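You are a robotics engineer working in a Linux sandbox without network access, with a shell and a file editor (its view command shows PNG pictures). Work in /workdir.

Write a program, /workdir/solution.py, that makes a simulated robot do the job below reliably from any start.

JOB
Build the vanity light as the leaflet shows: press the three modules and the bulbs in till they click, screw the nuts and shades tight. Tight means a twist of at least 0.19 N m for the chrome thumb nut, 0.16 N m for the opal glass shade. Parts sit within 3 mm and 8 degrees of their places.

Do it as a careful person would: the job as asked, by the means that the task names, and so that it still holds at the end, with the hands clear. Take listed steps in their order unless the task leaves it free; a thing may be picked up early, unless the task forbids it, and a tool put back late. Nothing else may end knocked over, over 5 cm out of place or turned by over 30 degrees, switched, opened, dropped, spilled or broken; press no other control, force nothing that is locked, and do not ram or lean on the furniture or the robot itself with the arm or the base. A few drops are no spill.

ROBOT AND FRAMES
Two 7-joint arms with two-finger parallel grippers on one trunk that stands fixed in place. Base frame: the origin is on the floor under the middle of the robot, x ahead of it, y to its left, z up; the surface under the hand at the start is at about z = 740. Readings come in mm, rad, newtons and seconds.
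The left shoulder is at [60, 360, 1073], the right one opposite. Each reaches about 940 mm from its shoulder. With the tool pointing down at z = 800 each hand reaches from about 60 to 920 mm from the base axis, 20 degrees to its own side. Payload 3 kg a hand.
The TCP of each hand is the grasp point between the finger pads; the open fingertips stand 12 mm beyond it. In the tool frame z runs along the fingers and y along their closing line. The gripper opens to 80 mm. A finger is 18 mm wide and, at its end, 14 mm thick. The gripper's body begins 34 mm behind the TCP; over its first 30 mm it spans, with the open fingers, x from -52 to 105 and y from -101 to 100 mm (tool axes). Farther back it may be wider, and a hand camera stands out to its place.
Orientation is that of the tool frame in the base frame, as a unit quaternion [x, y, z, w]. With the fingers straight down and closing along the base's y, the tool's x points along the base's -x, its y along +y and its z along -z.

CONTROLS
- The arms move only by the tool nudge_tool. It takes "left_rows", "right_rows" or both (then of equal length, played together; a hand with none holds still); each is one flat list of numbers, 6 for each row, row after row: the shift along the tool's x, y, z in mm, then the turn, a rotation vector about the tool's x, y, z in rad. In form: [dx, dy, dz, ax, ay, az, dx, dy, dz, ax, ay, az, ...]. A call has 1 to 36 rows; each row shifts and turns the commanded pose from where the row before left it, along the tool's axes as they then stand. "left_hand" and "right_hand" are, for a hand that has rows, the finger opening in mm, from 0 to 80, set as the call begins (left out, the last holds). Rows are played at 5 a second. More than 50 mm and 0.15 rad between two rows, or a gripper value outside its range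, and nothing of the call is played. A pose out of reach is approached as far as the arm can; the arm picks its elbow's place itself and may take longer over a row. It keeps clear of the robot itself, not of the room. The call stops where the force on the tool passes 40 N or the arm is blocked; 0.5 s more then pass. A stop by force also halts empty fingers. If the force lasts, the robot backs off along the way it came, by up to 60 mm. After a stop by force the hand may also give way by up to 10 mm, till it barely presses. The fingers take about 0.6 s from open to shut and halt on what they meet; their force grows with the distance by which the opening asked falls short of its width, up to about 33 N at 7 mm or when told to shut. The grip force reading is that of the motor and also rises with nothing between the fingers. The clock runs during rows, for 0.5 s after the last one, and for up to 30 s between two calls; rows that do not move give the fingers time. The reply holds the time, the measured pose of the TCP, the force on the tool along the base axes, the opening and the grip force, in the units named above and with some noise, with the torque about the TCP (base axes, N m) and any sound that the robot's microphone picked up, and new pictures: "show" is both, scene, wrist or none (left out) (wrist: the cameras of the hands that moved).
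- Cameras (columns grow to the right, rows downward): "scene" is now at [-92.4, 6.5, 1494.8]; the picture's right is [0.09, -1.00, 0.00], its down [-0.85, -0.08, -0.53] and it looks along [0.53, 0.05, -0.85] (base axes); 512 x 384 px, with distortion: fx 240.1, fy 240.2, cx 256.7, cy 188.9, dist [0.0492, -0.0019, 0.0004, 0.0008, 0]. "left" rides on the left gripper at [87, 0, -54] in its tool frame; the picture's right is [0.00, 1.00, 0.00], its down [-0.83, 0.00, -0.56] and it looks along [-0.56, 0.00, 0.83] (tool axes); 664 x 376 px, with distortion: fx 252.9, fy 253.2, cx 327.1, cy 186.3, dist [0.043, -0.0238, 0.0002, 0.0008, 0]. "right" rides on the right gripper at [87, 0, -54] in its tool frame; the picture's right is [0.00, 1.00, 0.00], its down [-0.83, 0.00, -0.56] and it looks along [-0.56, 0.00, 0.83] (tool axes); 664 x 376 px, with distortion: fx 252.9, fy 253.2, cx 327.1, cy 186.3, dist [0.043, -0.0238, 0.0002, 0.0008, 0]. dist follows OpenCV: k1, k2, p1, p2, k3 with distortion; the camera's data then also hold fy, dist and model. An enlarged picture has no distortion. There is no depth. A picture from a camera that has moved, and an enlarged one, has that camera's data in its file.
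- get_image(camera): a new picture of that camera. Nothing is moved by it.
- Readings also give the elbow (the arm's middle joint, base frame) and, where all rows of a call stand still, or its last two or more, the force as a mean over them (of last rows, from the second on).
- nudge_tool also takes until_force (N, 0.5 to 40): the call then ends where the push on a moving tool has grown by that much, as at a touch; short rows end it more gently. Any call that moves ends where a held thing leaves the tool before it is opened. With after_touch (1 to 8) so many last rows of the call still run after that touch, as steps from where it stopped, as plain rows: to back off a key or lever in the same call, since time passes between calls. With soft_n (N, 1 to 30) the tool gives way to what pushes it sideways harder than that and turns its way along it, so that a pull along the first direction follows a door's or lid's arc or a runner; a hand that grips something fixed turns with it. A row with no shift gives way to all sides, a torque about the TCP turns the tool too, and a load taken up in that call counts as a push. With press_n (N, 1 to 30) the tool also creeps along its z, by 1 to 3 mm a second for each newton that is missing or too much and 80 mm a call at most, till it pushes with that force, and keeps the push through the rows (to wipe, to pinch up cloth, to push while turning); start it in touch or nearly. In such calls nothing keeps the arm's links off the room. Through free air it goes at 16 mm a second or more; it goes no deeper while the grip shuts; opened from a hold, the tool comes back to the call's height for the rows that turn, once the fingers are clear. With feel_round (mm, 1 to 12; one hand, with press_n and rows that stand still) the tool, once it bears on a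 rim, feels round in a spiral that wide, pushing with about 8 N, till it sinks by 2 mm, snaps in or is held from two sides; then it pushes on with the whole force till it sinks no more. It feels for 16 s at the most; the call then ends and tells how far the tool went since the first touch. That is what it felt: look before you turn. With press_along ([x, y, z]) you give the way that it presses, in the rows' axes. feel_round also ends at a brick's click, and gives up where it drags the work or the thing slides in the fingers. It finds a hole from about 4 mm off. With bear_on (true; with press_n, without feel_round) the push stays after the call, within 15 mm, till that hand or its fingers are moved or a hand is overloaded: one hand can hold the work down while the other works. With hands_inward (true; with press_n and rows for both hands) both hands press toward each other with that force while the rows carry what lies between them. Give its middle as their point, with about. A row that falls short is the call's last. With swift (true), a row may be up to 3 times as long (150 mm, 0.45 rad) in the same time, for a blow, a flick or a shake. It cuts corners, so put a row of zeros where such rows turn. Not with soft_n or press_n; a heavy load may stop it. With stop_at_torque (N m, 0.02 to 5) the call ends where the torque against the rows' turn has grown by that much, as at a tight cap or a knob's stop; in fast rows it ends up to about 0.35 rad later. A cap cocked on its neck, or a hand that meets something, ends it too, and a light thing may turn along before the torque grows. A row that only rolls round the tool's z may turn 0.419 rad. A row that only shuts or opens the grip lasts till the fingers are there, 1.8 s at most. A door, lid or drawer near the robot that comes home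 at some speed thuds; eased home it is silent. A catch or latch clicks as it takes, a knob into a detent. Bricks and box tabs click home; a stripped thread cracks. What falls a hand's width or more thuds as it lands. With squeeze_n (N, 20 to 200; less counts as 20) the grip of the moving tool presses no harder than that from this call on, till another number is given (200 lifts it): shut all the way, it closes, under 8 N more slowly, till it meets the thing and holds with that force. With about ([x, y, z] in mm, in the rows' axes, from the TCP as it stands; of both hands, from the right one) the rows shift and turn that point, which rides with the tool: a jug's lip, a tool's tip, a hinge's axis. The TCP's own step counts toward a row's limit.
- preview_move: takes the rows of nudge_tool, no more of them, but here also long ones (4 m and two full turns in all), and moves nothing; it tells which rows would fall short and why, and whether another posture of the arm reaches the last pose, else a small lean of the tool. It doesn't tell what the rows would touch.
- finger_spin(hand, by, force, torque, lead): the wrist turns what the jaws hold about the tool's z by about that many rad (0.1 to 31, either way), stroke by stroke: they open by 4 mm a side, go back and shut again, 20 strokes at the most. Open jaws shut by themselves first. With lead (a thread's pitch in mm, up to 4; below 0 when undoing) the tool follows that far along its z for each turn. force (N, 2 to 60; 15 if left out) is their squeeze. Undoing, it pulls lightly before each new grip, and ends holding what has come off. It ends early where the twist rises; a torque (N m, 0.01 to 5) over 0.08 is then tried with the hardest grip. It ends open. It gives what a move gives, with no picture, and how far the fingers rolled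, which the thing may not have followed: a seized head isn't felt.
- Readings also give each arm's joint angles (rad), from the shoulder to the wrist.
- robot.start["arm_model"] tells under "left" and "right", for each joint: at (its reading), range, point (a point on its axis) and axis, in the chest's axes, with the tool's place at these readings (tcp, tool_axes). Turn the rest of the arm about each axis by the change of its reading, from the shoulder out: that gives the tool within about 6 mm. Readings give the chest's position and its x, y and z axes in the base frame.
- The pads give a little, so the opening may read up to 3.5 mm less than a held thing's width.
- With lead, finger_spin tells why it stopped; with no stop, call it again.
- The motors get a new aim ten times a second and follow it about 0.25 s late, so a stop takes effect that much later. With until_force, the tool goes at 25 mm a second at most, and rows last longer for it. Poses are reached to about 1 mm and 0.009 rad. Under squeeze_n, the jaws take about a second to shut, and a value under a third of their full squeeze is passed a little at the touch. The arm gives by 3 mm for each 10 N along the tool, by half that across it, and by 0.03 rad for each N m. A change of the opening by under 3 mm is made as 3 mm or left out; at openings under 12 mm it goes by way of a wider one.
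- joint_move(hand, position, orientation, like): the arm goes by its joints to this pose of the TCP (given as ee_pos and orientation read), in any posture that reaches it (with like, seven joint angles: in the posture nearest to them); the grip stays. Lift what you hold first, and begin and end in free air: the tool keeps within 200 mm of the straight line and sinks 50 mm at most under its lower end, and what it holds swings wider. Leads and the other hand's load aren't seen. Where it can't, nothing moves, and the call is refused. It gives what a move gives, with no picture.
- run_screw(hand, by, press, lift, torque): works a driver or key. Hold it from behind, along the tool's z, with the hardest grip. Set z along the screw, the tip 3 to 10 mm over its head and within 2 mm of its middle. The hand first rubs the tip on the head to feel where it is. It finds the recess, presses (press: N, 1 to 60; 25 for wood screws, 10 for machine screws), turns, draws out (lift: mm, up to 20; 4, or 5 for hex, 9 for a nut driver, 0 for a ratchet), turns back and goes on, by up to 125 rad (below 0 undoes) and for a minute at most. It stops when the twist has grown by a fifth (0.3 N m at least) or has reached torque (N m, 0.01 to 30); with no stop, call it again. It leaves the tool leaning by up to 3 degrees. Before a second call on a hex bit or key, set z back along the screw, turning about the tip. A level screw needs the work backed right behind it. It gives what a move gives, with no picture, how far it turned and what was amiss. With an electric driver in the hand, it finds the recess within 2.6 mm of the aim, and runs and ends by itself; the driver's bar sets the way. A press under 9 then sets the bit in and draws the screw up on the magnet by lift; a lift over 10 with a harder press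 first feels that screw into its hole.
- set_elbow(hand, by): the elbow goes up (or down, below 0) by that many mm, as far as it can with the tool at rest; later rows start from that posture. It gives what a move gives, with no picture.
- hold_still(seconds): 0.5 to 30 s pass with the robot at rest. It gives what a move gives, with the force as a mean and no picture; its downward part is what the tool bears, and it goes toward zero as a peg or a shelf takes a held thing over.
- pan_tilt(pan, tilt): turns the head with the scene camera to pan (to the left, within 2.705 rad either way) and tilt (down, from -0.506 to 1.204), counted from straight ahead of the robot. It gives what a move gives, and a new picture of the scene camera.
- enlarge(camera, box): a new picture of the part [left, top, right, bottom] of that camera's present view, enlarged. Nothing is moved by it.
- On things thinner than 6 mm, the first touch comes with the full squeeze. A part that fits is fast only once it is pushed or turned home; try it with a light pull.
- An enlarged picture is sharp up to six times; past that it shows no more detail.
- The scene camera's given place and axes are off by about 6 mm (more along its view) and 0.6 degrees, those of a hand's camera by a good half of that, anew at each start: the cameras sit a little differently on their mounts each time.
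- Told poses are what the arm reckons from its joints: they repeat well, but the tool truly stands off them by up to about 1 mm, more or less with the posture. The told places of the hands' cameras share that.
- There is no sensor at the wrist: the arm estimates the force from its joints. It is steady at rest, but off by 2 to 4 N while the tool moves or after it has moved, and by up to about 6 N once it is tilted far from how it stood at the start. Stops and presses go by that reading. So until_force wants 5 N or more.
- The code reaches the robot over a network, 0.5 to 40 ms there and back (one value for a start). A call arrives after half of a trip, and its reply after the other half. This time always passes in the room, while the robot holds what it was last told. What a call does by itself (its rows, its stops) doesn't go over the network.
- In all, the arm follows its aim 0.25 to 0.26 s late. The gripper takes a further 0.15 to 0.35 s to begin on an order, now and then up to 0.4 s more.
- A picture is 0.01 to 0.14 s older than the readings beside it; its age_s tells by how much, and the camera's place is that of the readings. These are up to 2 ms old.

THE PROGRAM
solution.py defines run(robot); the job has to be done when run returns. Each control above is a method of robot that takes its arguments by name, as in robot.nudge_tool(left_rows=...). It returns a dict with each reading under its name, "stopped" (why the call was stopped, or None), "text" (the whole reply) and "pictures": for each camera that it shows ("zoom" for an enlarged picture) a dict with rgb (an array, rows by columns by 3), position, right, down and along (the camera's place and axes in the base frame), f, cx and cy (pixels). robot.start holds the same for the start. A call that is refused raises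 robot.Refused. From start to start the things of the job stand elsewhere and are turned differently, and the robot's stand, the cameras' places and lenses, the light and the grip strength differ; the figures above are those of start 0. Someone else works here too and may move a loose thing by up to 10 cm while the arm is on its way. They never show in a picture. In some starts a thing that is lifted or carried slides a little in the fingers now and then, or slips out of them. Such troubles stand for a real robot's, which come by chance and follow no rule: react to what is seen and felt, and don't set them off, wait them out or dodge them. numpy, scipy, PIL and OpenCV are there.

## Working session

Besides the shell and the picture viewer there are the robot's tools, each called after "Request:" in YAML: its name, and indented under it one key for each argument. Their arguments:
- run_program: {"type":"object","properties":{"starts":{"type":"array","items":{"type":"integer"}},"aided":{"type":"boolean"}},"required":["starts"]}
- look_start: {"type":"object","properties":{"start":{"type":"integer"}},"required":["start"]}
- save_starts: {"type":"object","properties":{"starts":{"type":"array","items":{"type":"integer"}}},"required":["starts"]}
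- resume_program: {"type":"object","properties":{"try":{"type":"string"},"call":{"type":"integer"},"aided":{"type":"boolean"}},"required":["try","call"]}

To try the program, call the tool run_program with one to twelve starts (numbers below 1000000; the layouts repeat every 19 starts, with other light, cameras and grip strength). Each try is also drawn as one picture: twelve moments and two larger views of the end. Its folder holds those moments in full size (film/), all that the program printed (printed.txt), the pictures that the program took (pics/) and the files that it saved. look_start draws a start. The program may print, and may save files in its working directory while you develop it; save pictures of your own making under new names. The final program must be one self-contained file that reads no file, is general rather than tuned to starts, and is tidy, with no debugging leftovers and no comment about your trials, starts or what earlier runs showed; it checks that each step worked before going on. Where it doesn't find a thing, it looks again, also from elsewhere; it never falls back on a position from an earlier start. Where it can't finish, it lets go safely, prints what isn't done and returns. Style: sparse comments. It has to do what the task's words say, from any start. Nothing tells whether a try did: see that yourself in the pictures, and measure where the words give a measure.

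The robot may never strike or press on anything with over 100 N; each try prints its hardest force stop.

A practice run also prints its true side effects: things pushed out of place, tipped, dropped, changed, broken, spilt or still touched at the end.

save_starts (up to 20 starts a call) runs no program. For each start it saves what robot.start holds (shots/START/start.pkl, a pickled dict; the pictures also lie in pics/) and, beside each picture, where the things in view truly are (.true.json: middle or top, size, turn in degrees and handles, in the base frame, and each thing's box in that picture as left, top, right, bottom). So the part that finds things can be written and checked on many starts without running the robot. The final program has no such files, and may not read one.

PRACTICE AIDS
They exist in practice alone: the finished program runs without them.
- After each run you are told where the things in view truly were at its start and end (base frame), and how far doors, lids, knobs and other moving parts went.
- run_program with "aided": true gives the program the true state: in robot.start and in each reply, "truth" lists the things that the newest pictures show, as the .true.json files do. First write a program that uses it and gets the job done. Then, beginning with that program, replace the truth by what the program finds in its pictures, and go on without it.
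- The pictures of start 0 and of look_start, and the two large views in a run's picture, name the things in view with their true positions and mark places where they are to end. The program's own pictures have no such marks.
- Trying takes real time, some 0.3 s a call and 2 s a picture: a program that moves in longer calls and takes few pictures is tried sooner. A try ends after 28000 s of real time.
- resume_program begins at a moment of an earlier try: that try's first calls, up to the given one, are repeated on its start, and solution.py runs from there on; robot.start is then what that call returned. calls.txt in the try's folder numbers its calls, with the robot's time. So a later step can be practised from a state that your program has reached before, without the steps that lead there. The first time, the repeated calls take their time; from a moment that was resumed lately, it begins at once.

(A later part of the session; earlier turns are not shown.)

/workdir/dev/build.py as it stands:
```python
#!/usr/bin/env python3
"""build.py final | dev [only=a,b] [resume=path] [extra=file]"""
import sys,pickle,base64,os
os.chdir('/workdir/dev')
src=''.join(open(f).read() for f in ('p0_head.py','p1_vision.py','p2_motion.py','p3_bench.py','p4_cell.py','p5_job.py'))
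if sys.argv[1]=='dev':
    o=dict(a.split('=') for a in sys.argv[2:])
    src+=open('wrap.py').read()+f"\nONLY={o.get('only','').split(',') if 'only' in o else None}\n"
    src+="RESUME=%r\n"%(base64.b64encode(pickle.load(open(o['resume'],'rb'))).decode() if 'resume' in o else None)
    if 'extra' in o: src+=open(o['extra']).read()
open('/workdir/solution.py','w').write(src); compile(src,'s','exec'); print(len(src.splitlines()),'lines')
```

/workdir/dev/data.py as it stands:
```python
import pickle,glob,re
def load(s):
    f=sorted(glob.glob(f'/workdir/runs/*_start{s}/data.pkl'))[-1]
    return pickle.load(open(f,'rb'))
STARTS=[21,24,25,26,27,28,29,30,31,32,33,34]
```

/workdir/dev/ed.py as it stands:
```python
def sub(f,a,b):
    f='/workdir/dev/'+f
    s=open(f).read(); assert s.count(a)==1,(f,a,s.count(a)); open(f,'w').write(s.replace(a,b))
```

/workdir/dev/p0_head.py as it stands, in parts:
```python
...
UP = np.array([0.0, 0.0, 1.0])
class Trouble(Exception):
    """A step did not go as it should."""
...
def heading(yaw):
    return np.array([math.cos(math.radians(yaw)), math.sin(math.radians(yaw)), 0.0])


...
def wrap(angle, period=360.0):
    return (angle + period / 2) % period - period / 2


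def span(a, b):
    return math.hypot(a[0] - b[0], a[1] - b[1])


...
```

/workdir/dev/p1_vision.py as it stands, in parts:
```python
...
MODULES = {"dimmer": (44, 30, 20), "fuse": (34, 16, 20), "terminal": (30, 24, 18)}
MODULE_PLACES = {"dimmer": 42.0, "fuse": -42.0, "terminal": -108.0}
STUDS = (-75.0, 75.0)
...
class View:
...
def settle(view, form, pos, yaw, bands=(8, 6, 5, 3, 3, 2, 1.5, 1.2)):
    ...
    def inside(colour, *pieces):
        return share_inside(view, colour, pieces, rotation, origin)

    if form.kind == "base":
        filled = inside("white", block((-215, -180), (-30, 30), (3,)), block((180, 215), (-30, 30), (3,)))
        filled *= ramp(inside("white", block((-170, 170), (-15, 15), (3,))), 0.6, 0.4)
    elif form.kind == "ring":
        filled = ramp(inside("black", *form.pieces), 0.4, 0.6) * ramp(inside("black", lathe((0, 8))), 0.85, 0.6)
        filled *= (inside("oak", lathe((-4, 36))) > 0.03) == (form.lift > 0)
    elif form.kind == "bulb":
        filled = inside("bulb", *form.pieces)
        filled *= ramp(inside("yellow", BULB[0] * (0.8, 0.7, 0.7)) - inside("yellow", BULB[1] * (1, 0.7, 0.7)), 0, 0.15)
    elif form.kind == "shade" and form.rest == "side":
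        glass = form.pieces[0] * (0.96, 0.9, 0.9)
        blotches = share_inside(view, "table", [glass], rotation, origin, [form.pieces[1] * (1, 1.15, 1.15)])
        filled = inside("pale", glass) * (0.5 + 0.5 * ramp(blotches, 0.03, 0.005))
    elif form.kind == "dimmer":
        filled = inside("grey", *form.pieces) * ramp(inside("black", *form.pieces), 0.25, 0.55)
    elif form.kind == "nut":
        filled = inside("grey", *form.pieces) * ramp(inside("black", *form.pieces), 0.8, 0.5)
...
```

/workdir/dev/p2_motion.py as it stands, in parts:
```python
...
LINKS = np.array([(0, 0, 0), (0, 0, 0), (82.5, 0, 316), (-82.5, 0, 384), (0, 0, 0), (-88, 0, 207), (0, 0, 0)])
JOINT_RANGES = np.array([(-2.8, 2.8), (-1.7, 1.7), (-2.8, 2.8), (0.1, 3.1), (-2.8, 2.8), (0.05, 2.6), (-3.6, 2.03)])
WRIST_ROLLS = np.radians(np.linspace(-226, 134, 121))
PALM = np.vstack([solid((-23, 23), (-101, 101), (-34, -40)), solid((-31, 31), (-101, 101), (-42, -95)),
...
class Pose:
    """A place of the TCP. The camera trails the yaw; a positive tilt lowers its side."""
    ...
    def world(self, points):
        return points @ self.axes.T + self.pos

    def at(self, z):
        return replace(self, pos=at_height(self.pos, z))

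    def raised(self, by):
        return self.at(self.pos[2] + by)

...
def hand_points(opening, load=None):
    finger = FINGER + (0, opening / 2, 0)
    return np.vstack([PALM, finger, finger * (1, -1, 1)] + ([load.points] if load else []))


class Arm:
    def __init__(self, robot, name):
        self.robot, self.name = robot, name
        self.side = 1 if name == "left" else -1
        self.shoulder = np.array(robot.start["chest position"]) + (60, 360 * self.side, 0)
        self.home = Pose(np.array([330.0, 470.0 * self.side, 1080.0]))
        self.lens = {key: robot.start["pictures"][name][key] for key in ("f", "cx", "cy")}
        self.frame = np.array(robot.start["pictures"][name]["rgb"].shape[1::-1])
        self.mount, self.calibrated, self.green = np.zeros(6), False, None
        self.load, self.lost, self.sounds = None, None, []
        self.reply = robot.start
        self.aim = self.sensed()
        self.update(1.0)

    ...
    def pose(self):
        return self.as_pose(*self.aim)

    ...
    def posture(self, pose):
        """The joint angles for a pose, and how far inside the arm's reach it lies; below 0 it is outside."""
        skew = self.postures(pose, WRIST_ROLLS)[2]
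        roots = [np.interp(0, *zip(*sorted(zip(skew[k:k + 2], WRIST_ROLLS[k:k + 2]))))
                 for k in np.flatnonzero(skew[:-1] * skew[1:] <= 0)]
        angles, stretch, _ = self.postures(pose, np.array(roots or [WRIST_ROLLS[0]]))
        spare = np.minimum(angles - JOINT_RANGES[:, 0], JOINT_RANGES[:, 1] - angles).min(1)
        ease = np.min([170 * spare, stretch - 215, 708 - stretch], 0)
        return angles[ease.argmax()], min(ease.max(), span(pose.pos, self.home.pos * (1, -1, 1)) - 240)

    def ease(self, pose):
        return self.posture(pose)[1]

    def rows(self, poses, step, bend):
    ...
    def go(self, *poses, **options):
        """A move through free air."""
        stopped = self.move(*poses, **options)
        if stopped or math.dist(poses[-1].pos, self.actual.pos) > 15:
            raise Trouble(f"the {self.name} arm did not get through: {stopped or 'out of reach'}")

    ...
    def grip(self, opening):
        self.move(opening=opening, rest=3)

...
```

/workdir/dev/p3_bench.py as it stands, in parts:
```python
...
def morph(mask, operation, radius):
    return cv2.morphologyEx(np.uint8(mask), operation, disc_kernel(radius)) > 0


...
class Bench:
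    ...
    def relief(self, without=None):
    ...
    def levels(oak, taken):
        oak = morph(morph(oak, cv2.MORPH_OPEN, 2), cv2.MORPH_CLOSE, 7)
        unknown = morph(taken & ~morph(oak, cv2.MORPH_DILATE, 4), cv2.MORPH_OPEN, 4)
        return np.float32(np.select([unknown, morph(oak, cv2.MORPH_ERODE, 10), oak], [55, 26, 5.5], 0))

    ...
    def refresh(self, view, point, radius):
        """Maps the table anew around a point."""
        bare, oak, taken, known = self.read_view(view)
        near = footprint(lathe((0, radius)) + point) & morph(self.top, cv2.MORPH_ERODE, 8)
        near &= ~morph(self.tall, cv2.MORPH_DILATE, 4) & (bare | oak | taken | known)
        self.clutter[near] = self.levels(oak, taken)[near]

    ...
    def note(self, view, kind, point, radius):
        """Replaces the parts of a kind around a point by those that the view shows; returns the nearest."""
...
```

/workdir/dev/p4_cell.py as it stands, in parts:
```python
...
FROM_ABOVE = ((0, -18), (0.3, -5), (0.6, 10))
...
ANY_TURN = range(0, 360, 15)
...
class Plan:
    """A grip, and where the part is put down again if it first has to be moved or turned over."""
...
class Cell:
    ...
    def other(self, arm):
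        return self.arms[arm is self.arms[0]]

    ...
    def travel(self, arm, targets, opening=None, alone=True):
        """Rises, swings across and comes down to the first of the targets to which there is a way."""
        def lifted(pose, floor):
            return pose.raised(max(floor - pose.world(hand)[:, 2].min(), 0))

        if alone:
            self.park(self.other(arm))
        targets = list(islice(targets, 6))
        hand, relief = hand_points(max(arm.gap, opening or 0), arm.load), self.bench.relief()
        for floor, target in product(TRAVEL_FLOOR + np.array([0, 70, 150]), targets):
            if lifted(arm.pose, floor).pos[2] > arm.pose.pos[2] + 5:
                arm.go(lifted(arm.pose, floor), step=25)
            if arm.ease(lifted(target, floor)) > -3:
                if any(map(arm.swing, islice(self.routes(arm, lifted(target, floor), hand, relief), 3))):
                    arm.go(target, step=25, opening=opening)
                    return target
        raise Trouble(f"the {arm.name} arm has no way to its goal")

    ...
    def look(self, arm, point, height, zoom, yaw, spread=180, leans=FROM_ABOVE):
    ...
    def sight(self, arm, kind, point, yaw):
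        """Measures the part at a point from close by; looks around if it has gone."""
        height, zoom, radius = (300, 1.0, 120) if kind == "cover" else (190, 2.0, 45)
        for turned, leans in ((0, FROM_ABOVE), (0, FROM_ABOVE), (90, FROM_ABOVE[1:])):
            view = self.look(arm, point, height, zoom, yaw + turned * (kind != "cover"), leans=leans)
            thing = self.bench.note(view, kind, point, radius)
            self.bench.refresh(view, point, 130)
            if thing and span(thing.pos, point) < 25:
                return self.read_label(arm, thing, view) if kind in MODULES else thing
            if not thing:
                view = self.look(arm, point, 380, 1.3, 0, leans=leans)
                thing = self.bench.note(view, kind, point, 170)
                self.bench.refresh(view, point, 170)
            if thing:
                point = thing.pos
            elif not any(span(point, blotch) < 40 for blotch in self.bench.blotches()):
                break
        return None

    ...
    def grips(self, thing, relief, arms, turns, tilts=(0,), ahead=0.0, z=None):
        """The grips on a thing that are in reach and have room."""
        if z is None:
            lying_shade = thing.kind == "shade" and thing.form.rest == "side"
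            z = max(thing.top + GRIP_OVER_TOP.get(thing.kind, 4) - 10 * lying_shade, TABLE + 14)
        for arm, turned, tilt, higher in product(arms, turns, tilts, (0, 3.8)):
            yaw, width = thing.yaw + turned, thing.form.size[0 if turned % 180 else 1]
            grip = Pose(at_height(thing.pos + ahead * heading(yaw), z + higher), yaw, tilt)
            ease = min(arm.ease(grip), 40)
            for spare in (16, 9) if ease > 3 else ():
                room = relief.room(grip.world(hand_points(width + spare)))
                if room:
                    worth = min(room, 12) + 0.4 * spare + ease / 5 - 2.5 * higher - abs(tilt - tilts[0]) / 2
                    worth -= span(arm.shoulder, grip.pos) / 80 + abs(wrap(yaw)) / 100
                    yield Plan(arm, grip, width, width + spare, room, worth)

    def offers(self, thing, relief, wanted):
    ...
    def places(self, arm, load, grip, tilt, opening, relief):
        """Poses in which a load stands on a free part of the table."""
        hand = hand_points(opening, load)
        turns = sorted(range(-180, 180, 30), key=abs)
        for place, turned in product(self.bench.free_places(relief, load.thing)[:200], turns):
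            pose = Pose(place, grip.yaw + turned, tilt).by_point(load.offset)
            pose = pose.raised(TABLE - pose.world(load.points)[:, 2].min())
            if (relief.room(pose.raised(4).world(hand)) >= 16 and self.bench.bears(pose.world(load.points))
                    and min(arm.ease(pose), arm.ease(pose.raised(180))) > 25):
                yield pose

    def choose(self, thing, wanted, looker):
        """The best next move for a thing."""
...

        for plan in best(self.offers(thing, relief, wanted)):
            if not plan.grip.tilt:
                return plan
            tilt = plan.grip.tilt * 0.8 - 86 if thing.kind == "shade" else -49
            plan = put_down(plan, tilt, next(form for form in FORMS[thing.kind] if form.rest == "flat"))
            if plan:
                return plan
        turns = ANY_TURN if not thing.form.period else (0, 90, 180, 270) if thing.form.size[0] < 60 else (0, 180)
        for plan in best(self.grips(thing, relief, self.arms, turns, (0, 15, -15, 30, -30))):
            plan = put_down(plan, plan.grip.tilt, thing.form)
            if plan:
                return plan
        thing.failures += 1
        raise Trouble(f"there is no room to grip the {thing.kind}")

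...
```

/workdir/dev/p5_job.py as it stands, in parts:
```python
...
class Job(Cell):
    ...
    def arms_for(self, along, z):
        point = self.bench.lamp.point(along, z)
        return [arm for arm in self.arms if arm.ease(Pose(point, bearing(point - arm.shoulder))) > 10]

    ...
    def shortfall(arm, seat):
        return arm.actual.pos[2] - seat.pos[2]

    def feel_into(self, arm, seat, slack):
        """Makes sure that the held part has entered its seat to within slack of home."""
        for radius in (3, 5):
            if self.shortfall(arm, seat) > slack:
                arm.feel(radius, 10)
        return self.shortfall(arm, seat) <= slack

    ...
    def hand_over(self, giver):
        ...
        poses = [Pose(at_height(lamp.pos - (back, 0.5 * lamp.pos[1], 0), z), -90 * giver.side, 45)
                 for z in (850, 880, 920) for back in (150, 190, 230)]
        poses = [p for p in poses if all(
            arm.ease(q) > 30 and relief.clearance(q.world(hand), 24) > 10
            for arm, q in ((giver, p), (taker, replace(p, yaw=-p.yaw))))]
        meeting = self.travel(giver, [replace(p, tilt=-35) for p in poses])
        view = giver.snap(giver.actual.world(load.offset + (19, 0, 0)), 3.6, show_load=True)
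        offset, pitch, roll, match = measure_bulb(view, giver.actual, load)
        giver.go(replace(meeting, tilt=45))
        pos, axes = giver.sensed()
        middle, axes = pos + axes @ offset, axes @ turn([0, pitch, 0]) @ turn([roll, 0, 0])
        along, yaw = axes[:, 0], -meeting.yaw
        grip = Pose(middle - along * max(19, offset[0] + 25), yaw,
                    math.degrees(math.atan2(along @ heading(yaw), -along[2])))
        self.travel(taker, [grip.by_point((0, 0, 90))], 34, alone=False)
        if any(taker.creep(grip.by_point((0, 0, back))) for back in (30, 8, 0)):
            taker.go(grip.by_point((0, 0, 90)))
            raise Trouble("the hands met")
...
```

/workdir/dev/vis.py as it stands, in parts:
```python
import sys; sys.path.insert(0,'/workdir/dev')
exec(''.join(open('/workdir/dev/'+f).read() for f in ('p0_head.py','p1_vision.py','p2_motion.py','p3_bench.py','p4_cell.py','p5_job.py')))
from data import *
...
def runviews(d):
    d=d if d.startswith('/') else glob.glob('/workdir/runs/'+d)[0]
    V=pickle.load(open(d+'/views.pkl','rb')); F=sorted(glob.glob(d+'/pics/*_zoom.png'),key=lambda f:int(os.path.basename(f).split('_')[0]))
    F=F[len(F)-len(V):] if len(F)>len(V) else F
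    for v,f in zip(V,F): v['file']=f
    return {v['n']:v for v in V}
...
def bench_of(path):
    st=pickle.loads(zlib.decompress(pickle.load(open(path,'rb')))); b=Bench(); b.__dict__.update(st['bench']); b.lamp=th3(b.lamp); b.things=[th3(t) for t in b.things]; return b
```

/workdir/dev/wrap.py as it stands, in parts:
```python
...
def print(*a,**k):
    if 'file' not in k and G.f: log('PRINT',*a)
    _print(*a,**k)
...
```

```bash
cd /workdir/dev && ./S 024; cat see.py t7.py; ./L 024_start2 | grep -n "bulb\|survey" | head -30
```

```text
== 024_start0
[333 t767] the ring slipped out of the fingers
[364 t799]   inhand ring err [-1.2  0.5  2.5] tilt 2 yaw -22.4 SLID
[408 t855] there is no room to grip the bulb
[417 t864] the bulb has been moved
[508 t997]   inhand bulb err [-2.6  0.2  3.7] tilt 4 yaw 1.0 SLID
[515 t1006]   inhand bulb err [-1.5  0.6  4. ] tilt 3 yaw 0.6 SLID
[538 t1036] there is no room to grip the bulb
[555 t1048] not fitted: bulb, shade, shade, shade
== 024_start2
[73 t102]   inhand dimmer err [-0.7 -0.1 -3.8] tilt 1 yaw 0.3 SLID
[417 t928] the ring has been moved
[682 t1248] no bulb is in sight
[762 t1330] the left arm has no way to its goal
[842 t1408] not fitted: bulb, shade, shade, shade
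== 024_start3
[57 t82] the dimmer has been moved
[343 t770]   inhand ring err [-0.3 -0.2  2.5] tilt 0 yaw 61.0 SLID
[374 t814]   inhand ring err [ 0.1 -0.3  3.4] tilt 13 yaw 78.3 SLID
[403 t850]   inhand ring err [-1.2  0.4  2.7] tilt 10 yaw 74.2 SLID
[463 t938]   inhand bulb err [-3.  -0.3  1. ] tilt 3 yaw -0.7 SLID
[470 t947]   inhand bulb err [-2.8  0.2  0.9] tilt 3 yaw -0.8 SLID
[501 t994]   inhand bulb err [ -3.7  -0.1 -12.8] tilt 159 yaw -0.9 SLID
[510 t1012] the second hand missed the bulb
[827 t1670] the vanity light is built
== 024_start4
[236 t472] the left arm did not get through: stopped in row 20 (left hand): the arm was blocked (forearm on something outside); th
[238 t474] the left arm did not get through: stopped in row 2 (left hand): the arm was blocked; the commanded pose is now the meas
[240 t475] the left arm did not get through: stopped in row 2 (left hand): the arm was blocked (forearm on something outside); the
[246 t480] the left arm did not get through: stopped in row 4 (left hand): the arm was blocked; the commanded pose is now the meas
[248 t481] the left arm did not get through: stopped in row 2 (left hand): the arm was blocked; the commanded pose is now the meas
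[258 t496] not fitted: nut, ring, ring, ring, bulb, bulb, bulb, shade, shade, shade
== 024_start5
[328 t751]   inhand ring err [-0.5  0.4  5.9] tilt 11 yaw -87.5 SLID
[426 t886]   inhand bulb err [-1.9 -0.1  3.6] tilt 4 yaw 0.9 SLID
[433 t896]   inhand bulb err [-1.5  0.2  3.6] tilt 2 yaw 1.0 SLID
[488 t972]   inhand bulb err [ 2.4  0.4 -0.7] tilt 3 yaw -59.0 SLID
[532 t1038] the left arm did not get through: out of reach
[606 t1041]   . REFUSED joint_move it found no way there; nothing moved
== 024_start6
[311 t754] there is no room to grip the ring
[334 t779]   inhand ring err [-0.3  0.4  7.3] tilt 11 yaw -67.3 SLID
[364 t815]   inhand ring err [-0.2 -0.1  3.3] tilt 5 yaw -85.5 SLID
[414 t871]   inhand ring err [-1.1 -0.3  4.9] tilt 12 yaw 86.3 SLID
[477 t951]   . REFUSED joint_move it found no way there; nothing moved
from vis import *
# see.py run n[:kind] ...
V=runviews(sys.argv[1]); ims=[]
for a in sys.argv[2:]:
    n,*k=a.split(':'); n=max(m for m in V if m<=int(n)); v=V[n]; img=rgb(v); w=view(v)
    for kk in k:
        if kk in FORMS:
            for t in detect(w,kk): draw(img,w,t); print(n,t.kind,t.form.rest,t.pos,round(t.yaw,1),round(t.score,2))
        else: ims.append(255*w.map(kk)*(0.3+0.7*w.valid))
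    cv2.putText(img,f"{n} {v['tag'][-1] if v['tag'] else ''}",(5,15),0,0.5,(255,255,0),1); ims.append(img)
sheet(ims,2 if len(ims)<=4 else 3,'/tmp/a.png',1 if len(ims)<=4 else 0.7)
from vis import *
ims=[]
def last_state(run,n): return max((f for f in glob.glob(f'/workdir/runs/{run}/state_*.pkl') if int(f.split('_')[-1][:-4])<=n),key=lambda f:int(f.split('_')[-1][:-4]))
for run,n,k in (('024_start6',311,'ring'),('024_start0',408,'bulb')):
    b=bench_of(last_state(run,n)); V=runviews(run); n=max(m for m in V if m<=n); v=view(V[n]); p=V[n]['point']
    t=b.note(v,k,p,45); b.refresh(v,p,130); i,j=(np.array(GRID)-cell_of(p)).astype(int)
    ims+=[rgb(V[n]),cv2.resize(mapimg(b)[i-62:i+63,j-110:j+111],None,fx=3,fy=3,interpolation=0)]
V=runviews('024_start3'); ims+=[rgb(V[501])]
V=runviews('024_start2'); n=[m for m in V if m>600 and 'sight' in V[m]['tag']][0]; print(n); ims+=[rgb(V[n])]
sheet(ims,2,'/tmp/a.png',0.8)
4:[48 t54] survey cov[534  75]0.86; sha[839 383]0.75; sha[505 379]0.75; sha[685 354]0.70; bul[ 441 -124]0.65; bul[ 585 -251]0.63; bul[ 445 -180]0.54; rin[759 120]0.85; rin[
117:[453 t967] ===== fit_bulb(-150.0,) cpu 36
118:[458 t974] sight right bulb side [ 587.6 -250.4  748.3] yaw 83.7 sc 0.73 err [-0.4  0.6  0.3] -0.3
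120:[466 t982] picked bulb gap 15.8 31.3 offset [-7.8 -0.   6.5]
121:[470 t989]   inhand bulb err [-0.1  0.5 -0.2] tilt 126 yaw -0.8 
122:[470 t989] measure_bulb [-7.   0.   5.7] 4.39 -1.85 0.9
123:[485 t1016]   inhand bulb err [ 0.8 -0.1  0.6] tilt 3 yaw 6.6 
125:[492 t1026]   inhand bulb err [-0.1 -0.5  0.7] tilt 3 yaw 6.6 
126:[492 t1026] touch left bulb off [ 0.4 -0.4 -0.7] dyaw 0.05 yaw -97
128:[499 t1035] ===== fit_bulb(0.0,) cpu 37
130:[535 t1068] sight right bulb side [ 444.1 -179.4  748.3] yaw 149.0 sc 0.46 err [0.1 0.6 0.3] -85.0
132:[545 t1077] picked bulb gap 53.2 31.3 offset [-1.   0.   6.2]
133:[553 t1087] sight right bulb side [ 550.6 -228.   748.3] yaw 150.5 sc 0.68 err [-0.4  1.   0.3] -83.5
135:[561 t1094] picked bulb gap 15.8 30.8 offset [-8.  -0.   6.1]
136:[565 t1100]   inhand bulb err [ 1.6  0.1 -0.2] tilt 127 yaw 15.9 
137:[565 t1100] measure_bulb [-8.6  0.   5.5] 4.73 6.16 0.89
139:[583 t1133]   inhand bulb err [-0.2 -0.2  0.9] tilt 3 yaw -9.4 
141:[590 t1142]   inhand bulb err [-1.4  0.1  0.3] tilt 3 yaw -9.1 
142:[590 t1142] touch left bulb off [ 0.9 -0.3  5.7] dyaw -0.05 yaw -89
145:[599 t1154] ===== fit_bulb(150.0,) cpu 43
147:[644 t1200] survey sha[837 383]0.83; sha[685 353]0.82; bul[ 441 -125]0.62
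150:[682 t1248] PRINT no bulb is in sight; trying again
153:[742 t1302] survey sha[505 380]0.84; sha[842 381]0.81; sha[684 354]0.79; bul[ 440 -124]0.77
165:[842 t1408] PRINT not fitted: bulb, shade, shade, shade
```

```bash
cd /workdir/dev && python3 - <<'E'
from vis import *
V=runviews('024_start2'); print([(n,V[n]['tag'][-1:],V[n]['point'][:2].round()) for n in V if 495<n<700])
E
python3 see.py 024_start2 503:bulb:table 535:bulb 604:bulb 650:bulb 661:bulb
```

```text
[(505, ['sight'], array([ 441., -124.])), (508, ['sight'], array([ 441., -124.])), (511, ['sight'], array([ 441., -124.])), (514, ['sight'], array([ 441., -124.])), (517, ['sight'], array([ 441., -124.])), (520, ['sight'], array([ 441., -124.])), (523, ['sight'], array([ 445., -181.])), (526, ['sight'], array([ 445., -181.])), (529, ['sight'], array([ 445., -181.])), (532, ['sight'], array([ 445., -181.])), (535, ['sight'], array([ 445., -181.])), (541, ['pick'], array([ 444., -179.])), (553, ['sight'], array([ 551., -228.])), (557, ['pick'], array([ 551., -228.])), (565, ['hand_over'], array([501.,  10.])), (583, ['measure_lamp'], array([651.,  45.])), (607, ['sight'], array([ 446., -124.])), (610, ['sight'], array([ 446., -124.])), (613, ['sight'], array([ 446., -124.])), (616, ['sight'], array([ 446., -124.])), (619, ['sight'], array([ 446., -124.])), (622, ['sight'], array([ 446., -124.])), (627, ['overview'], array([660., 380.])), (630, ['overview'], array([325., 380.])), (635, ['overview'], array([ 325., -310.])), (638, ['overview'], array([ 660., -310.])), (641, ['overview'], array([660.,  50.])), (644, ['overview'], array([325.,  50.])), (647, ['sight'], array([ 441., -125.])), (650, ['sight'], array([ 441., -125.])), (653, ['sight'], array([ 441., -125.])), (656, ['sight'], array([ 441., -125.])),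 (659, ['sight'], array([ 441., -125.])), (662, ['sight'], array([ 441., -125.])), (667, ['sight'], array([515., 384.])), (670, ['sight'], array([515., 384.])), (673, ['sight'], array([515., 384.])), (676, ['sight'], array([515., 384.])), (679, ['sight'], array([515., 384.])), (682, ['sight'], array([515., 384.])), (687, ['sight'], array([ 440., -125.])), (690, ['sight'], array([ 440., -125.])), (693, ['sight'], array([ 440., -125.])), (696, ['sight'], array([ 440., -125.])), (699, ['sight'], array([ 440., -125.]))]
535 bulb side [ 439.19 -124.68  748.3 ] 153.9 0.5
535 bulb side [ 444.08 -179.39  748.3 ] 149.0 0.46
659 bulb side [ 438.45 -125.04  748.3 ] 154.1 0.42
```

View /tmp/a.png

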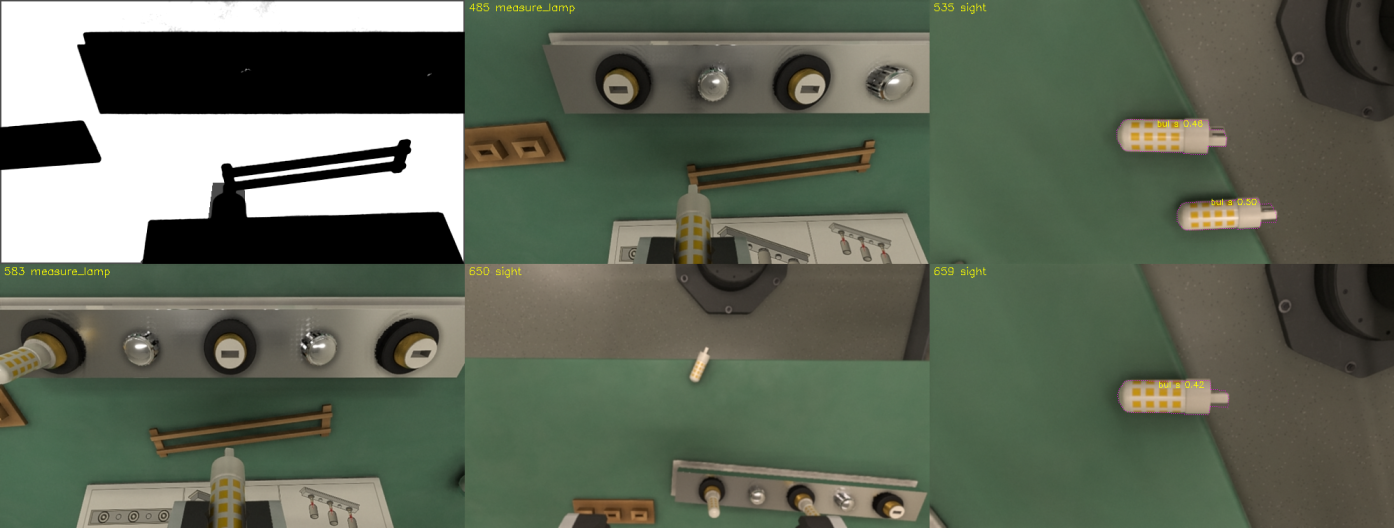

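```bash
cd /workdir/dev && cat > /tmp/e.py <<'E'
import sys; sys.path.insert(0,'/workdir/dev')
from ed import sub
sub('p1_vision.py','''        filled = inside("bulb", *form.pieces)
''','''        filled = inside("bulb", *form.pieces) / max(on_table, 0.6)
''')
sub('p3_bench.py','''        unknown = morph(taken & ~morph(oak, cv2.MORPH_DILATE, 4), cv2.MORPH_OPEN, 4)
''','''        other = taken & ~morph(oak, cv2.MORPH_DILATE, 4)
        unknown = morph(other, cv2.MORPH_OPEN, 7) | morph(other & ~morph(oak, cv2.MORPH_DILATE, 12), cv2.MORPH_OPEN, 4)
''')
sub('p4_cell.py','''        for turned, leans in ((0, FROM_ABOVE), (0, FROM_ABOVE), (90, FROM_ABOVE[1:])):
            view = self.look(arm, point, height, zoom, yaw + turned * (kind != "cover"), leans=leans)
''','''        for toward, leans in ((yaw, FROM_ABOVE), (yaw, FROM_ABOVE), (yaw if kind == "cover" else 0, FROM_ABOVE[1:])):
            view = self.look(arm, point, height, zoom, toward, leans=leans)
''')
sub('p4_cell.py','''            yaw, width = thing.yaw + turned, thing.form.size[0 if turned % 180 else 1]
''','''            yaw, skew = thing.yaw + turned, abs(wrap(turned, 90)) if thing.form.period else 0
            width = thing.form.size[0 if abs(wrap(turned, 180)) > 45 else 1]
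''')
sub('p4_cell.py','''                room = relief.room(grip.world(hand_points(width + spare)))
                if room:
                    worth = min(room, 12) + 0.4 * spare + ease / 5 - 2.5 * higher - abs(tilt - tilts[0]) / 2
                    worth -= span(arm.shoulder, grip.pos) / 80 + abs(wrap(yaw)) / 100
                    yield Plan(arm, grip, width, width + spare, room, worth)
''','''                opening = (width + 18 * heading(skew)[1]) / heading(skew)[0] + spare
                room = opening <= 80 and relief.room(grip.world(hand_points(opening)))
                if room:
                    worth = min(room, 12) + 0.4 * spare + ease / 5 - 2.5 * higher - abs(tilt - tilts[0]) / 2
                    worth -= span(arm.shoulder, grip.pos) / 80 + abs(wrap(yaw)) / 100 + skew / 4 + width / 8
                    yield Plan(arm, grip, width, opening, room, worth)
''')
sub('p4_cell.py','''        turns = ANY_TURN if not thing.form.period else (0, 90, 180, 270) if thing.form.size[0] < 60 else (0, 180)
''','''        turns = [turned for turned in ANY_TURN if abs(wrap(turned, 90)) < (10 if thing.kind == "cover" else 40)]
''')
E
python3 /tmp/e.py; cat > t10.py <<'E'
from vis import *
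import time
class R:
    start=pickle.load(open('../shots/0/start.pkl','rb'))
def last_state(run,n): return max((f for f in glob.glob(f'/workdir/runs/{run}/state_*.pkl') if int(f.split('_')[-1][:-4])<=n),key=lambda f:int(f.split('_')[-1][:-4]))
def d_pose(p): return p and f"{p.pos} y{wrap(p.yaw):.0f} t{p.tilt:.0f}"
def wanted(j,k,along=0):
    if k in MODULES: return partial(j.grips,arms=j.arms_for(MODULE_PLACES[k],770),turns=(0,180))
    if k=='cover': return partial(j.grips,arms=j.arms_for(0,776),turns=(0,180))
    if k=='bulb': return partial(j.grips,arms=[j.other(a) for a in j.arms_for(along,835)],turns=(180,),ahead=-8)
    return partial(j.grips,arms=j.arms_for(along,800),turns=ANY_TURN)
if __name__=='__main__':
  for run,n,k in (('024_start6',311,'ring'),('024_start0',408,'bulb')):
    j=Job(R); b=j.bench=bench_of(last_state(run,n)); V=runviews(run); n=max(m for m in V if m<=n); v=view(V[n]); p=V[n]['point']
    t=b.note(v,k,p,45); b.refresh(v,p,130); t0=time.time(); print(t.pos,t.yaw)
    try: p=j.choose(t,wanted(j,k),j.arms[1]); print(p.arm.name,d_pose(p.grip),p.opening,p.room,d_pose(p.place),time.time()-t0)
    except Trouble as e: print(e,time.time()-t0)
E
python3 t10.py; python3 see.py 024_start2 535:bulb 659:bulb 647:bulb;  python3 t7.py
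```

```text
[ 604.84 -158.27  753.  ] 6.389002513943296
right [ 604.84 -158.27  762.8 ] y-24 t0 60.0 6 None 0.05989336967468262
[ 663.88 -155.11  748.3 ] 35.8177490206204
right [ 663.88 -155.11  754.1 ] y21 t0 38.00867005856759 4 [460.  -80.  754.1] y-9 t0 0.1631176471710205
535 bulb side [ 439.19 -124.68  748.3 ] 153.9 0.75
535 bulb side [ 444.08 -179.39  748.3 ] 149.0 0.62
659 bulb side [ 438.45 -125.04  748.3 ] 154.1 0.64
647 bulb side [ 439.48 -124.34  748.3 ] 154.3 0.66
607
```

```bash
cd /workdir/dev && cat > /tmp/e.py <<'E'
import sys; sys.path.insert(0,'/workdir/dev')
from ed import sub
sub('p5_job.py','''        giver.go(replace(meeting, tilt=45))
''','''        if match < 0.5 or abs(pitch) > 15:
            raise Trouble("the bulb has shifted in the fingers")
        giver.go(replace(meeting, tilt=45))
''')
E
python3 /tmp/e.py; ./build.py dev only=dimmer,fuse,terminal
```

```text
1636 lines
```

Request:
run_program:
  starts: [4,7]
  aided: true

```text
start 4: the program ran to its end; ended at 320 s after 189 calls; force stops 0; side effects: none; picture: runs/025_start4/film.png
truly, at the start (base frame, mm): lamp base middle [551.0, -102.0, 768.0], turned -92.0 degrees; chrome cover middle [411.0, -63.0, 755.0], turned 77.0 degrees; black seal ring middle [682.0, -24.0, 753.0], turned -103.0 degrees; black seal ring middle [666.0, -97.0, 753.0], turned -103.0 degrees; black seal ring middle [650.0, -169.0, 753.0], turned -103.0 degrees; black dimmer module middle [676.0, -398.0, 750.0], turned -119.0 degrees; red fuse carrier middle [463.0, -543.0, 748.0], turned 64.0 degrees; blue terminal block middle [394.0, -515.0, 749.0], turned 66.0 degrees; chrome thumb nut middle [410.0, -326.0, 748.0], turned -61.0 degrees; chrome thumb nut middle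 [669.0, 86.0, 748.0], turned 121.0 degrees; capsule bulb middle [607.0, -582.0, 748.0], turned -106.0 degrees; capsule bulb middle [648.0, -308.0, 748.0], turned -122.0 degrees; capsule bulb middle [416.0, -398.0, 748.0], turned 89.0 degrees; opal glass shade middle [811.0, 143.0, 767.0], turned -50.0 degrees; opal glass shade middle [726.0, 294.0, 767.0], turned 134.0 degrees; opal glass shade middle [495.0, 262.0, 767.0], turned 106.0 degrees
truly, at the end (base frame, mm): lamp base middle [550.0, -103.0, 768.0], turned -92.0 degrees; chrome cover middle [411.0, -63.0, 755.0], turned 77.0 degrees; black seal ring middle [682.0, -24.0, 753.0], turned -103.0 degrees; black seal ring middle [666.0, -97.0, 753.0], turned -103.0 degrees; black seal ring middle [650.0, -169.0, 753.0], turned -103.0 degrees; black dimmer module middle [551.0, -61.0, 758.0], turned -92.0 degrees; red fuse carrier middle [548.0, -145.0, 758.0], turned 88.0 degrees; blue terminal block middle [546.0, -212.0, 757.0], turned 88.0 degrees; chrome thumb nut middle [410.0, -326.0, 748.0], turned -61.0 degrees; chrome thumb nut middle [669.0, 86.0, 748.0], turned 121.0 degrees; capsule bulb middle [607.0, -582.0, 748.0], turned -106.0 degrees; capsule bulb middle [648.0, -308.0, 748.0], turned -122.0 degrees; capsule bulb middle [416.0, -398.0, 748.0], turned 89.0 degrees; opal glass shade middle [811.0, 143.0, 767.0], turned -50.0 degrees; opal glass shade middle [726.0, 294.0, 767.0], turned 134.0 degrees; opal glass shade middle [495.0, 262.0, 767.0], turned 106.0 degrees
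the vanity light is built

start 7: the program ran to its end; ended at 343 s after 220 calls; force stops 0; side effects: none; picture: runs/025_start7/film.png
truly, at the start (base frame, mm): lamp base middle [455.0, 50.0, 768.0], turned -90.0 degrees; chrome cover middle [314.0, 33.0, 755.0], turned 74.0 degrees; black seal ring middle [549.0, 101.0, 753.0], turned -89.0 degrees; black seal ring middle [550.0, 27.0, 753.0], turned -89.0 degrees; black seal ring middle [552.0, -47.0, 753.0], turned -89.0 degrees; black dimmer module middle [400.0, -373.0, 750.0], turned -166.0 degrees; red fuse carrier middle [404.0, -213.0, 748.0], turned -28.0 degrees; blue terminal block middle [300.0, -355.0, 749.0], turned -50.0 degrees; chrome thumb nut middle [446.0, -449.0, 748.0], turned -155.0 degrees; chrome thumb nut middle [745.0, 304.0, 748.0], turned 159.0 degrees; capsule bulb middle [463.0, -275.0, 751.0], turned -151.0 degrees; capsule bulb middle [242.0, -298.0, 748.0], turned -64.0 degrees; capsule bulb middle [365.0, -270.0, 748.0], turned -136.0 degrees; opal glass shade middle [489.0, 361.0, 767.0], turned 91.0 degrees; opal glass shade middle [280.0, 300.0, 767.0], turned 178.0 degrees; opal glass shade middle [388.0, 442.0, 767.0], turned 141.0 degrees
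truly, at the end (base frame, mm): lamp base middle [455.0, 49.0, 768.0], turned -90.0 degrees; chrome cover middle [314.0, 33.0, 755.0], turned 74.0 degrees; black seal ring middle [549.0, 101.0, 753.0], turned -89.0 degrees; black seal ring middle [550.0, 27.0, 753.0], turned -89.0 degrees; black seal ring middle [552.0, -47.0, 753.0], turned -89.0 degrees; black dimmer module middle [455.0, 91.0, 758.0], turned -90.0 degrees; red fuse carrier middle [454.0, 7.0, 758.0], turned -90.0 degrees; blue terminal block middle [300.0, -355.0, 749.0], turned -50.0 degrees; chrome thumb nut middle [446.0, -449.0, 748.0], turned -155.0 degrees; chrome thumb nut middle [745.0, 304.0, 748.0], turned 159.0 degrees; capsule bulb middle [463.0, -275.0, 751.0], turned -151.0 degrees; capsule bulb middle [242.0, -298.0, 748.0], turned -64.0 degrees; capsule bulb middle [365.0, -270.0, 748.0], turned -136.0 degrees; opal glass shade middle [489.0, 361.0, 767.0], turned 91.0 degrees; opal glass shade middle [280.0, 300.0, 767.0], turned 178.0 degrees; opal glass shade middle [388.0, 442.0, 767.0], turned 141.0 degrees
the right arm did not get through: out of reach; trying again
the right arm did not get through: out of reach; trying again
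the right arm did not get through: out of reach; trying again
the right arm did not get through: out of reach; trying again
the right arm did not get through: out of reach; trying again
the right arm did not get through: out of reach; trying again
not fitted: terminal
```

```bash
cd /workdir/dev; W=170 ./D 025_start4 1 30; ./L 025_start7 fit_module | tail -32; grep -n "out of reach" ../runs/025_start7/log.txt | head -2
```

```text
[1 t2]   . r joint_ [329.6, -469.9, 1079.9] F [-0.5, -1.1, -0.4] g 80.1 0.2 q [-0.4 -0.9 -0.   2.8 -0.   1.2 -0.4]   
[2 t2]   . r [330.3, -469.9, 1080.1] F [-1.6, 0.2, 0.0] g 80.1 0.1 q [-0.4 -0.9 -0.   2.8 -0.   1.2 -0.4]   
[3 t5]   . l joint_ [676.3, 319.2, 1071.7] F [0.8, -0.4, -0.3] g 80.1 0.1 q [ 0.1  0.3 -0.   1.6  0.   1.4  0.1]   
[4 t7]   . l [676.4, 321.0, 1071.7] F [0.8, -0.7, -0.2] g 80.1 0.0 q [ 0.1  0.3 -0.   1.6  0.   1.4  0.1] {'left_hand': 80.0}  
[6 t9]   . l joint_ [383.1, 320.1, 1059.4] F [0.0, 1.5, -0.7] g 80.1 0.1 q [ 0.1 -0.5  0.   2.5  0.   1.4  0.1]   
[7 t10]   . l [383.1, 319.9, 1059.7] F [-0.1, 1.9, -1.0] g 80.1 0.0 q [ 0.1 -0.5  0.   2.5  0.   1.4  0.1] {'left_hand': 80.0}  
[9 t12]   . l joint_ [329.6, 470.6, 1079.7] F [1.4, -1.1, -0.5] g 80.1 0.1 q [-0.4 -0.9 -0.   2.8 -0.   1.2 -0.4]   
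[10 t12]   . l [330.5, 469.2, 1080.7] F [1.3, -0.5, -0.3] g 80.1 0.1 q [-0.4 -0.9 -0.   2.8 -0.   1.2 -0.4]   
[11 t14]   . r joint_ [383.1, -369.8, 1059.0] F [-1.8, -0.3, 0.0] g 80.1 0.1 q [-0.  -0.5  0.   2.5 -0.   1.4 -0. ]   
[12 t15]   . r [383.5, -369.8, 1060.0] F [-1.7, 0.1, -1.4] g 80.1 0.1 q [-0.  -0.5  0.   2.5 -0.   1.4 -0. ] {'right_hand': 80.0}  
[14 t17]   . r joint_ [676.8, -369.8, 1071.8] F [-0.5, -0.3, -0.3] g 80.1 0.1 q [-0.   0.3  0.   1.6 -0.   1.4 -0. ]   
[15 t18]   . r [675.7, -370.2, 1071.2] F [-0.2, 0.0, -1.2] g 80.1 0.0 q [-0.   0.3  0.   1.6  0.   1.4 -0. ] {'right_hand': 80.0}  
[17 t20]   . r joint_ [676.2, -9.0, 1071.7] F [-0.3, 0.0, -0.7] g 80.1 0.0 q [0.5 0.7 0.  1.1 0.1 1.6 0.5]   
[18 t21]   . r [676.8, -11.0, 1071.5] F [-1.2, -0.2, -0.3] g 80.1 0.1 q [0.5 0.7 0.  1.1 0.1 1.6 0.5] {'right_hand': 80.0}  
[20 t23]   . r joint_ [382.7, -10.3, 1059.5] F [-0.2, 0.4, -0.3] g 80.1 0.0 q [ 0.7 -0.1  0.1  2.1  0.2  1.3  0.6]   
[21 t24]   . r [383.5, -9.9, 1059.5] F [-0.4, -1.1, -1.2] g 80.1 0.0 q [ 0.7 -0.   0.1  2.1  0.2  1.3  0.6] {'right_hand': 80.0}  
[23 t34]   . r joint_ [543.6, -102.2, 929.8] F [-0.5, -0.4, -0.9] g 80.1 0.0 q [ 0.5  0.2 -0.   2.2  0.   0.7  0.5]   
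[24 t35]   . r [543.6, -102.1, 929.9] F [-0.6, -0.3, -0.7] g 80.1 0.1 q [ 0.5  0.2 -0.   2.2  0.   0.7  0.5]   
[26 t36]   . r joint_ [543.7, -101.8, 912.3] F [-1.1, -0.2, -0.2] g 80.1 0.0 q [ 0.5  0.2 -0.   2.2  0.   0.7  0.5]   
[27 t37]   . r [543.4, -102.6, 839.7] F [-0.4, -0.2, -0.2] g 80.1 0.2 q [ 0.5  0.4  0.   2.2 -0.   0.5  0.5]   
[29 t38]   . r [543.2, -102.8, 912.0] F [-1.0, -1.4, 0.1] g 80.1 0.1 q [ 0.5  0.2  0.   2.2 -0.   0.7  0.5]   
[30 t43]   . r joint_ [543.7, -102.0, 911.9] F [0.1, 0.4, -1.2] g 80.1 0.2 q [ 0.5  0.2  0.   2.2 -0.   0.7 -2.4]   
[159 t244]   inhand fuse err [ 0.4  0.2 -6.5] tilt 1 yaw -0.2 SLID
[159 t244] touch right fuse off [ 0.3 -0.3  9.5] dyaw 0.46 yaw 90
[160 t246] feel [-0.4, 0.0, -3.4] it sank and bears again, or is held from two sides ['snap']
[161 t251] feel [-0.4, -0.6, 0.0] it sank and bears again, or is held from two sides ['snap']
[163 t254] ===== fit_module('terminal',) cpu 27
[167 t259] print_on 0.72
[167 t259] sight right terminal flat [ 300.2 -355.   749. ] yaw 130.0 sc 0.82 err [ 0.2 -0.   0. ] -0.0
[167 t259] plan right [ 300.2 -355.   762. ] y310 t15 open 40.0 room 24 ease 30 -> [ 340. -200.  762.] y190 t15
[172 t268] PRINT the right arm did not get through: out of reach; trying again
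[176 t273] print_on 0.72
[176 t273] sight right terminal flat [ 300.3 -354.7  749. ] yaw 129.9 sc 0.81 err [0.3 0.3 0. ] -0.1
[176 t273] plan right [ 300.3 -354.7  762. ] y310 t15 open 40.0 room 24 ease 30 -> [ 340. -200.  762.] y190 t15
[181 t282] PRINT the right arm did not get through: out of reach; trying again
[185 t287] print_on 0.72
[185 t287] sight right terminal flat [ 300.3 -354.7  749. ] yaw 129.9 sc 0.82 err [0.3 0.3 0. ] -0.1
[185 t287] plan right [ 300.3 -354.7  762. ] y310 t15 open 40.0 room 24 ease 30 -> [ 340. -200.  762.] y190 t15
[190 t296] PRINT the right arm did not get through: out of reach; trying again
[194 t301] print_on 0.72
[194 t301] sight right terminal flat [ 300.3 -354.7  749. ] yaw 129.8 sc 0.82 err [0.3 0.3 0. ] -0.2
[194 t301] plan right [ 300.3 -354.7  762. ] y310 t15 open 40.0 room 24 ease 30 -> [ 340. -200.  762.] y190 t15
[199 t310] PRINT the right arm did not get through: out of reach; trying again
[203 t315] print_on 0.72
[203 t315] sight right terminal flat [ 300.3 -354.8  749. ] yaw 129.8 sc 0.83 err [0.3 0.2 0. ] -0.2
[203 t315] plan right [ 300.3 -354.8  762. ] y310 t15 open 40.0 room 24 ease 30 -> [ 340. -200.  762.] y190 t15
[208 t323] PRINT the right arm did not get through: out of reach; trying again
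[212 t329] print_on 0.72
[212 t329] sight right terminal flat [ 300.3 -354.7  749. ] yaw 129.8 sc 0.82 err [0.3 0.3 0. ] -0.2
[212 t329] plan right [ 300.3 -354.7  762. ] y310 t15 open 40.0 room 24 ease 30 -> [ 340. -200.  762.] y190 t15
[217 t337] PRINT the right arm did not get through: out of reach; trying again
[217 t337] ===== <lambda> cpu 33
[220 t343] PRINT not fitted: terminal
[220 t343] END cpu 33
183:[172 t268]   . r nudge_ [300.5, -354.9, 1011.2] F [2.1, -1.1, 0.8] g 39.8 0.1 q [ 1.1 -1.6 -0.8  3.  -1.1  1.8  1.8] {'right_hand': 40.0}  {'right hand out of reach, approached as far as the arm can': "row 3 (row 3: the arm would meet the robot's body; short by 21.0 mm and 0.0 rad)"}
184:[172 t268] PRINT the right arm did not get through: out of reach; trying again
```

```bash
cd /workdir/dev && cat > /tmp/e.py <<'E'
import sys; sys.path.insert(0,'/workdir/dev')
from ed import sub
f='p2_motion.py'
sub(f,"Pose(np.array([330.0, 470.0 * self.side, 1080.0]))","Pose(np.array([400.0, 450.0 * self.side, 1380.0]))")
sub(f,'''        return angles[ease.argmax()], min(ease.max(), span(pose.pos, self.home.pos * (1, -1, 1)) - 240)

    def ease(self, pose):
        return self.posture(pose)[1]
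''','''        return angles[ease.argmax()], ease.max()

    def ease(self, pose):
        """How far inside the arm's reach a pose and the way down to it lie."""
        return min(self.posture(pose.at(z))[1] for z in {max(pose.pos[2], level) for level in (0, 880, 980)})
''')
sub('p4_cell.py','''                    and min(arm.ease(pose), arm.ease(pose.raised(180))) > 25):''','''                    and arm.ease(pose) > 25):''')
sub('p4_cell.py','''            if arm.ease(lifted(target, floor)) > -3:
''','''            if min(arm.ease(target), arm.ease(lifted(target, floor))) > -3:
''')
sub('p5_job.py','''            if self.shortfall(arm, seat) > slack:
                arm.feel''','''            if self.shortfall(arm, seat) > slack and not arm.clicked:
                arm.feel''')
E
python3 /tmp/e.py; cat > t11.py <<'E'
from t10 import *
# plan every thing of a surveyed state
for run in sys.argv[1:]:
  for d in sorted(glob.glob('/workdir/runs/'+run)):
    F=sorted(glob.glob(d+'/state_*.pkl'),key=lambda f:int(f.split('_')[-1][:-4]))
    j=Job(R); b=j.bench=bench_of(F[1]); out=[]; t0=time.time()
    for t in list(b.things):
        if t.kind in MODULES and t.form.rest!='flat': pass
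        for along in ({'nut':STUDS,'bulb':(-150,150),'ring':(-150,150)}.get(t.kind,(0,))):
            try:
                p=j.choose(t,wanted(j,t.kind,along),None)
                if p.room<6 or (p.place and not (t.kind=='shade' and p.grip.tilt in(10,20) )): out.append(f"{t.kind}{t.pos[:2].astype(int)} {p.arm.name[0]} r{p.room} t{p.grip.tilt}"+(' move' if p.place else ''))
            except Trouble as e: out.append(f"!!!{t.kind}{t.pos[:2].astype(int)}")
    print(d[-11:],len(b.things),round(time.time()-t0),sorted(set(out)))
print(j.arms[0].posture(j.arms[0].home))
E
python3 t11.py '025_*' '024_*' 021_start1
```

```text
/025_start4 14 12 ['bulb[ 416 -398] r r24 t15 move', 'bulb[ 606 -583] r r24 t0 move', 'bulb[ 648 -309] r r16 t0 move', 'fuse[ 464 -544] r r24 t18 move', 'ring[ 649 -168] r r4 t0', 'shade[728 291] l r24 t0 move']
/025_start7 14 2 ['ring[550 -47] r r2 t0', 'shade[389 442] l r24 t-15 move', 'shade[489 359] r r2 t20 move']
/024_start0 14 4 ['bulb[ 663 -154] r r2 t0 move', 'fuse[ 393 -323] l r24 t25 move', 'nut[719 183] l r4 t0', 'ring[638 -16] r r2 t0', 'ring[641 131] l r2 t0', 'shade[521 460] l r24 t0 move', 'shade[719 263] l r24 t0 move']
/024_start2 14 6 ['bulb[ 441 -124] l r4 t0', 'bulb[ 441 -124] r r4 t0', 'fuse[ 497 -361] r r24 t25 move', 'nut[ 795 -167] r r2 t0', 'ring[769 -23] r r4 t15 move', 'shade[839 383] l r24 t0 move']
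/024_start3 13 3 ['bulb[ 515 -262] r r2 t0', 'bulb[ 630 -150] r r2 t0', 'fuse[ 395 -423] r r24 t25 move', 'shade[772 279] l r10 t0 move']
/024_start4 14 11 ['bulb[ 416 -398] r r24 t-15 move', 'bulb[ 606 -584] r r24 t0 move', 'bulb[ 647 -310] r r16 t0 move', 'fuse[ 463 -544] r r24 t0 move', 'ring[ 649 -169] r r4 t0', 'shade[726 292] l r24 t0 move']
/024_start5 14 3 ['fuse[ 384 -133] l r10 t18 move', 'ring[696 -61] r r4 t0', 'ring[698  11] l r2 t0', 'ring[701  85] l r2 t15 move', 'terminal[ 641 -145] r r4 t0']
/024_start6 14 6 ['bulb[ 347 -453] r r24 t-15 move', 'fuse[ 632 -406] r r16 t0 move']
/021_start1 14 61 ['bulb[ 442 -134] l r2 t0', 'bulb[ 598 -308] r r16 t0 move', 'fuse[ 622 -404] r r6 t18 move', 'nut[ 349 -529] r r24 t-15 move', 'ring[633  46] l r2 t0']
(array([-0.26, -0.49, -0.  ,  1.75,  0.  ,  1.88, -0.26]), np.float64(121.84312266153141))
```

```bash
cd /workdir/dev && cat > /tmp/e.py <<'E'
import sys; sys.path.insert(0,'/workdir/dev')
from ed import sub
f='p2_motion.py'
sub(f,'''        return min(self.posture(pose.at(z))[1] for z in {max(pose.pos[2], level) for level in (0, 880, 980)})
''','''        beyond = math.dist(pose.world(-LINKS[5] * UP), self.shoulder) + LINKS[5, 0] - STRETCH[1]
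        if beyond > 0:
            return -beyond
        return min(self.posture(pose.at(z))[1] for z in {max(pose.pos[2], level) for level in (0, 880, 980)})
''')
sub(f,"stretch - 215, 708 - stretch]","stretch - STRETCH[0], STRETCH[1] - stretch]")
sub(f,"WRIST_ROLLS = ","STRETCH = 215, 708\nWRIST_ROLLS = ")
E
python3 /tmp/e.py; python3 t11.py 021_start1; ./build.py dev
```

```text
/021_start1 14 45 ['bulb[ 442 -134] l r2 t0', 'bulb[ 598 -308] r r16 t0 move', 'fuse[ 622 -404] r r6 t18 move', 'nut[ 349 -529] r r24 t-15 move', 'ring[633  46] l r2 t0']
(array([-0.26, -0.49, -0.  ,  1.75,  0.  ,  1.88, -0.26]), np.float64(121.84312266153141))
1641 lines
```

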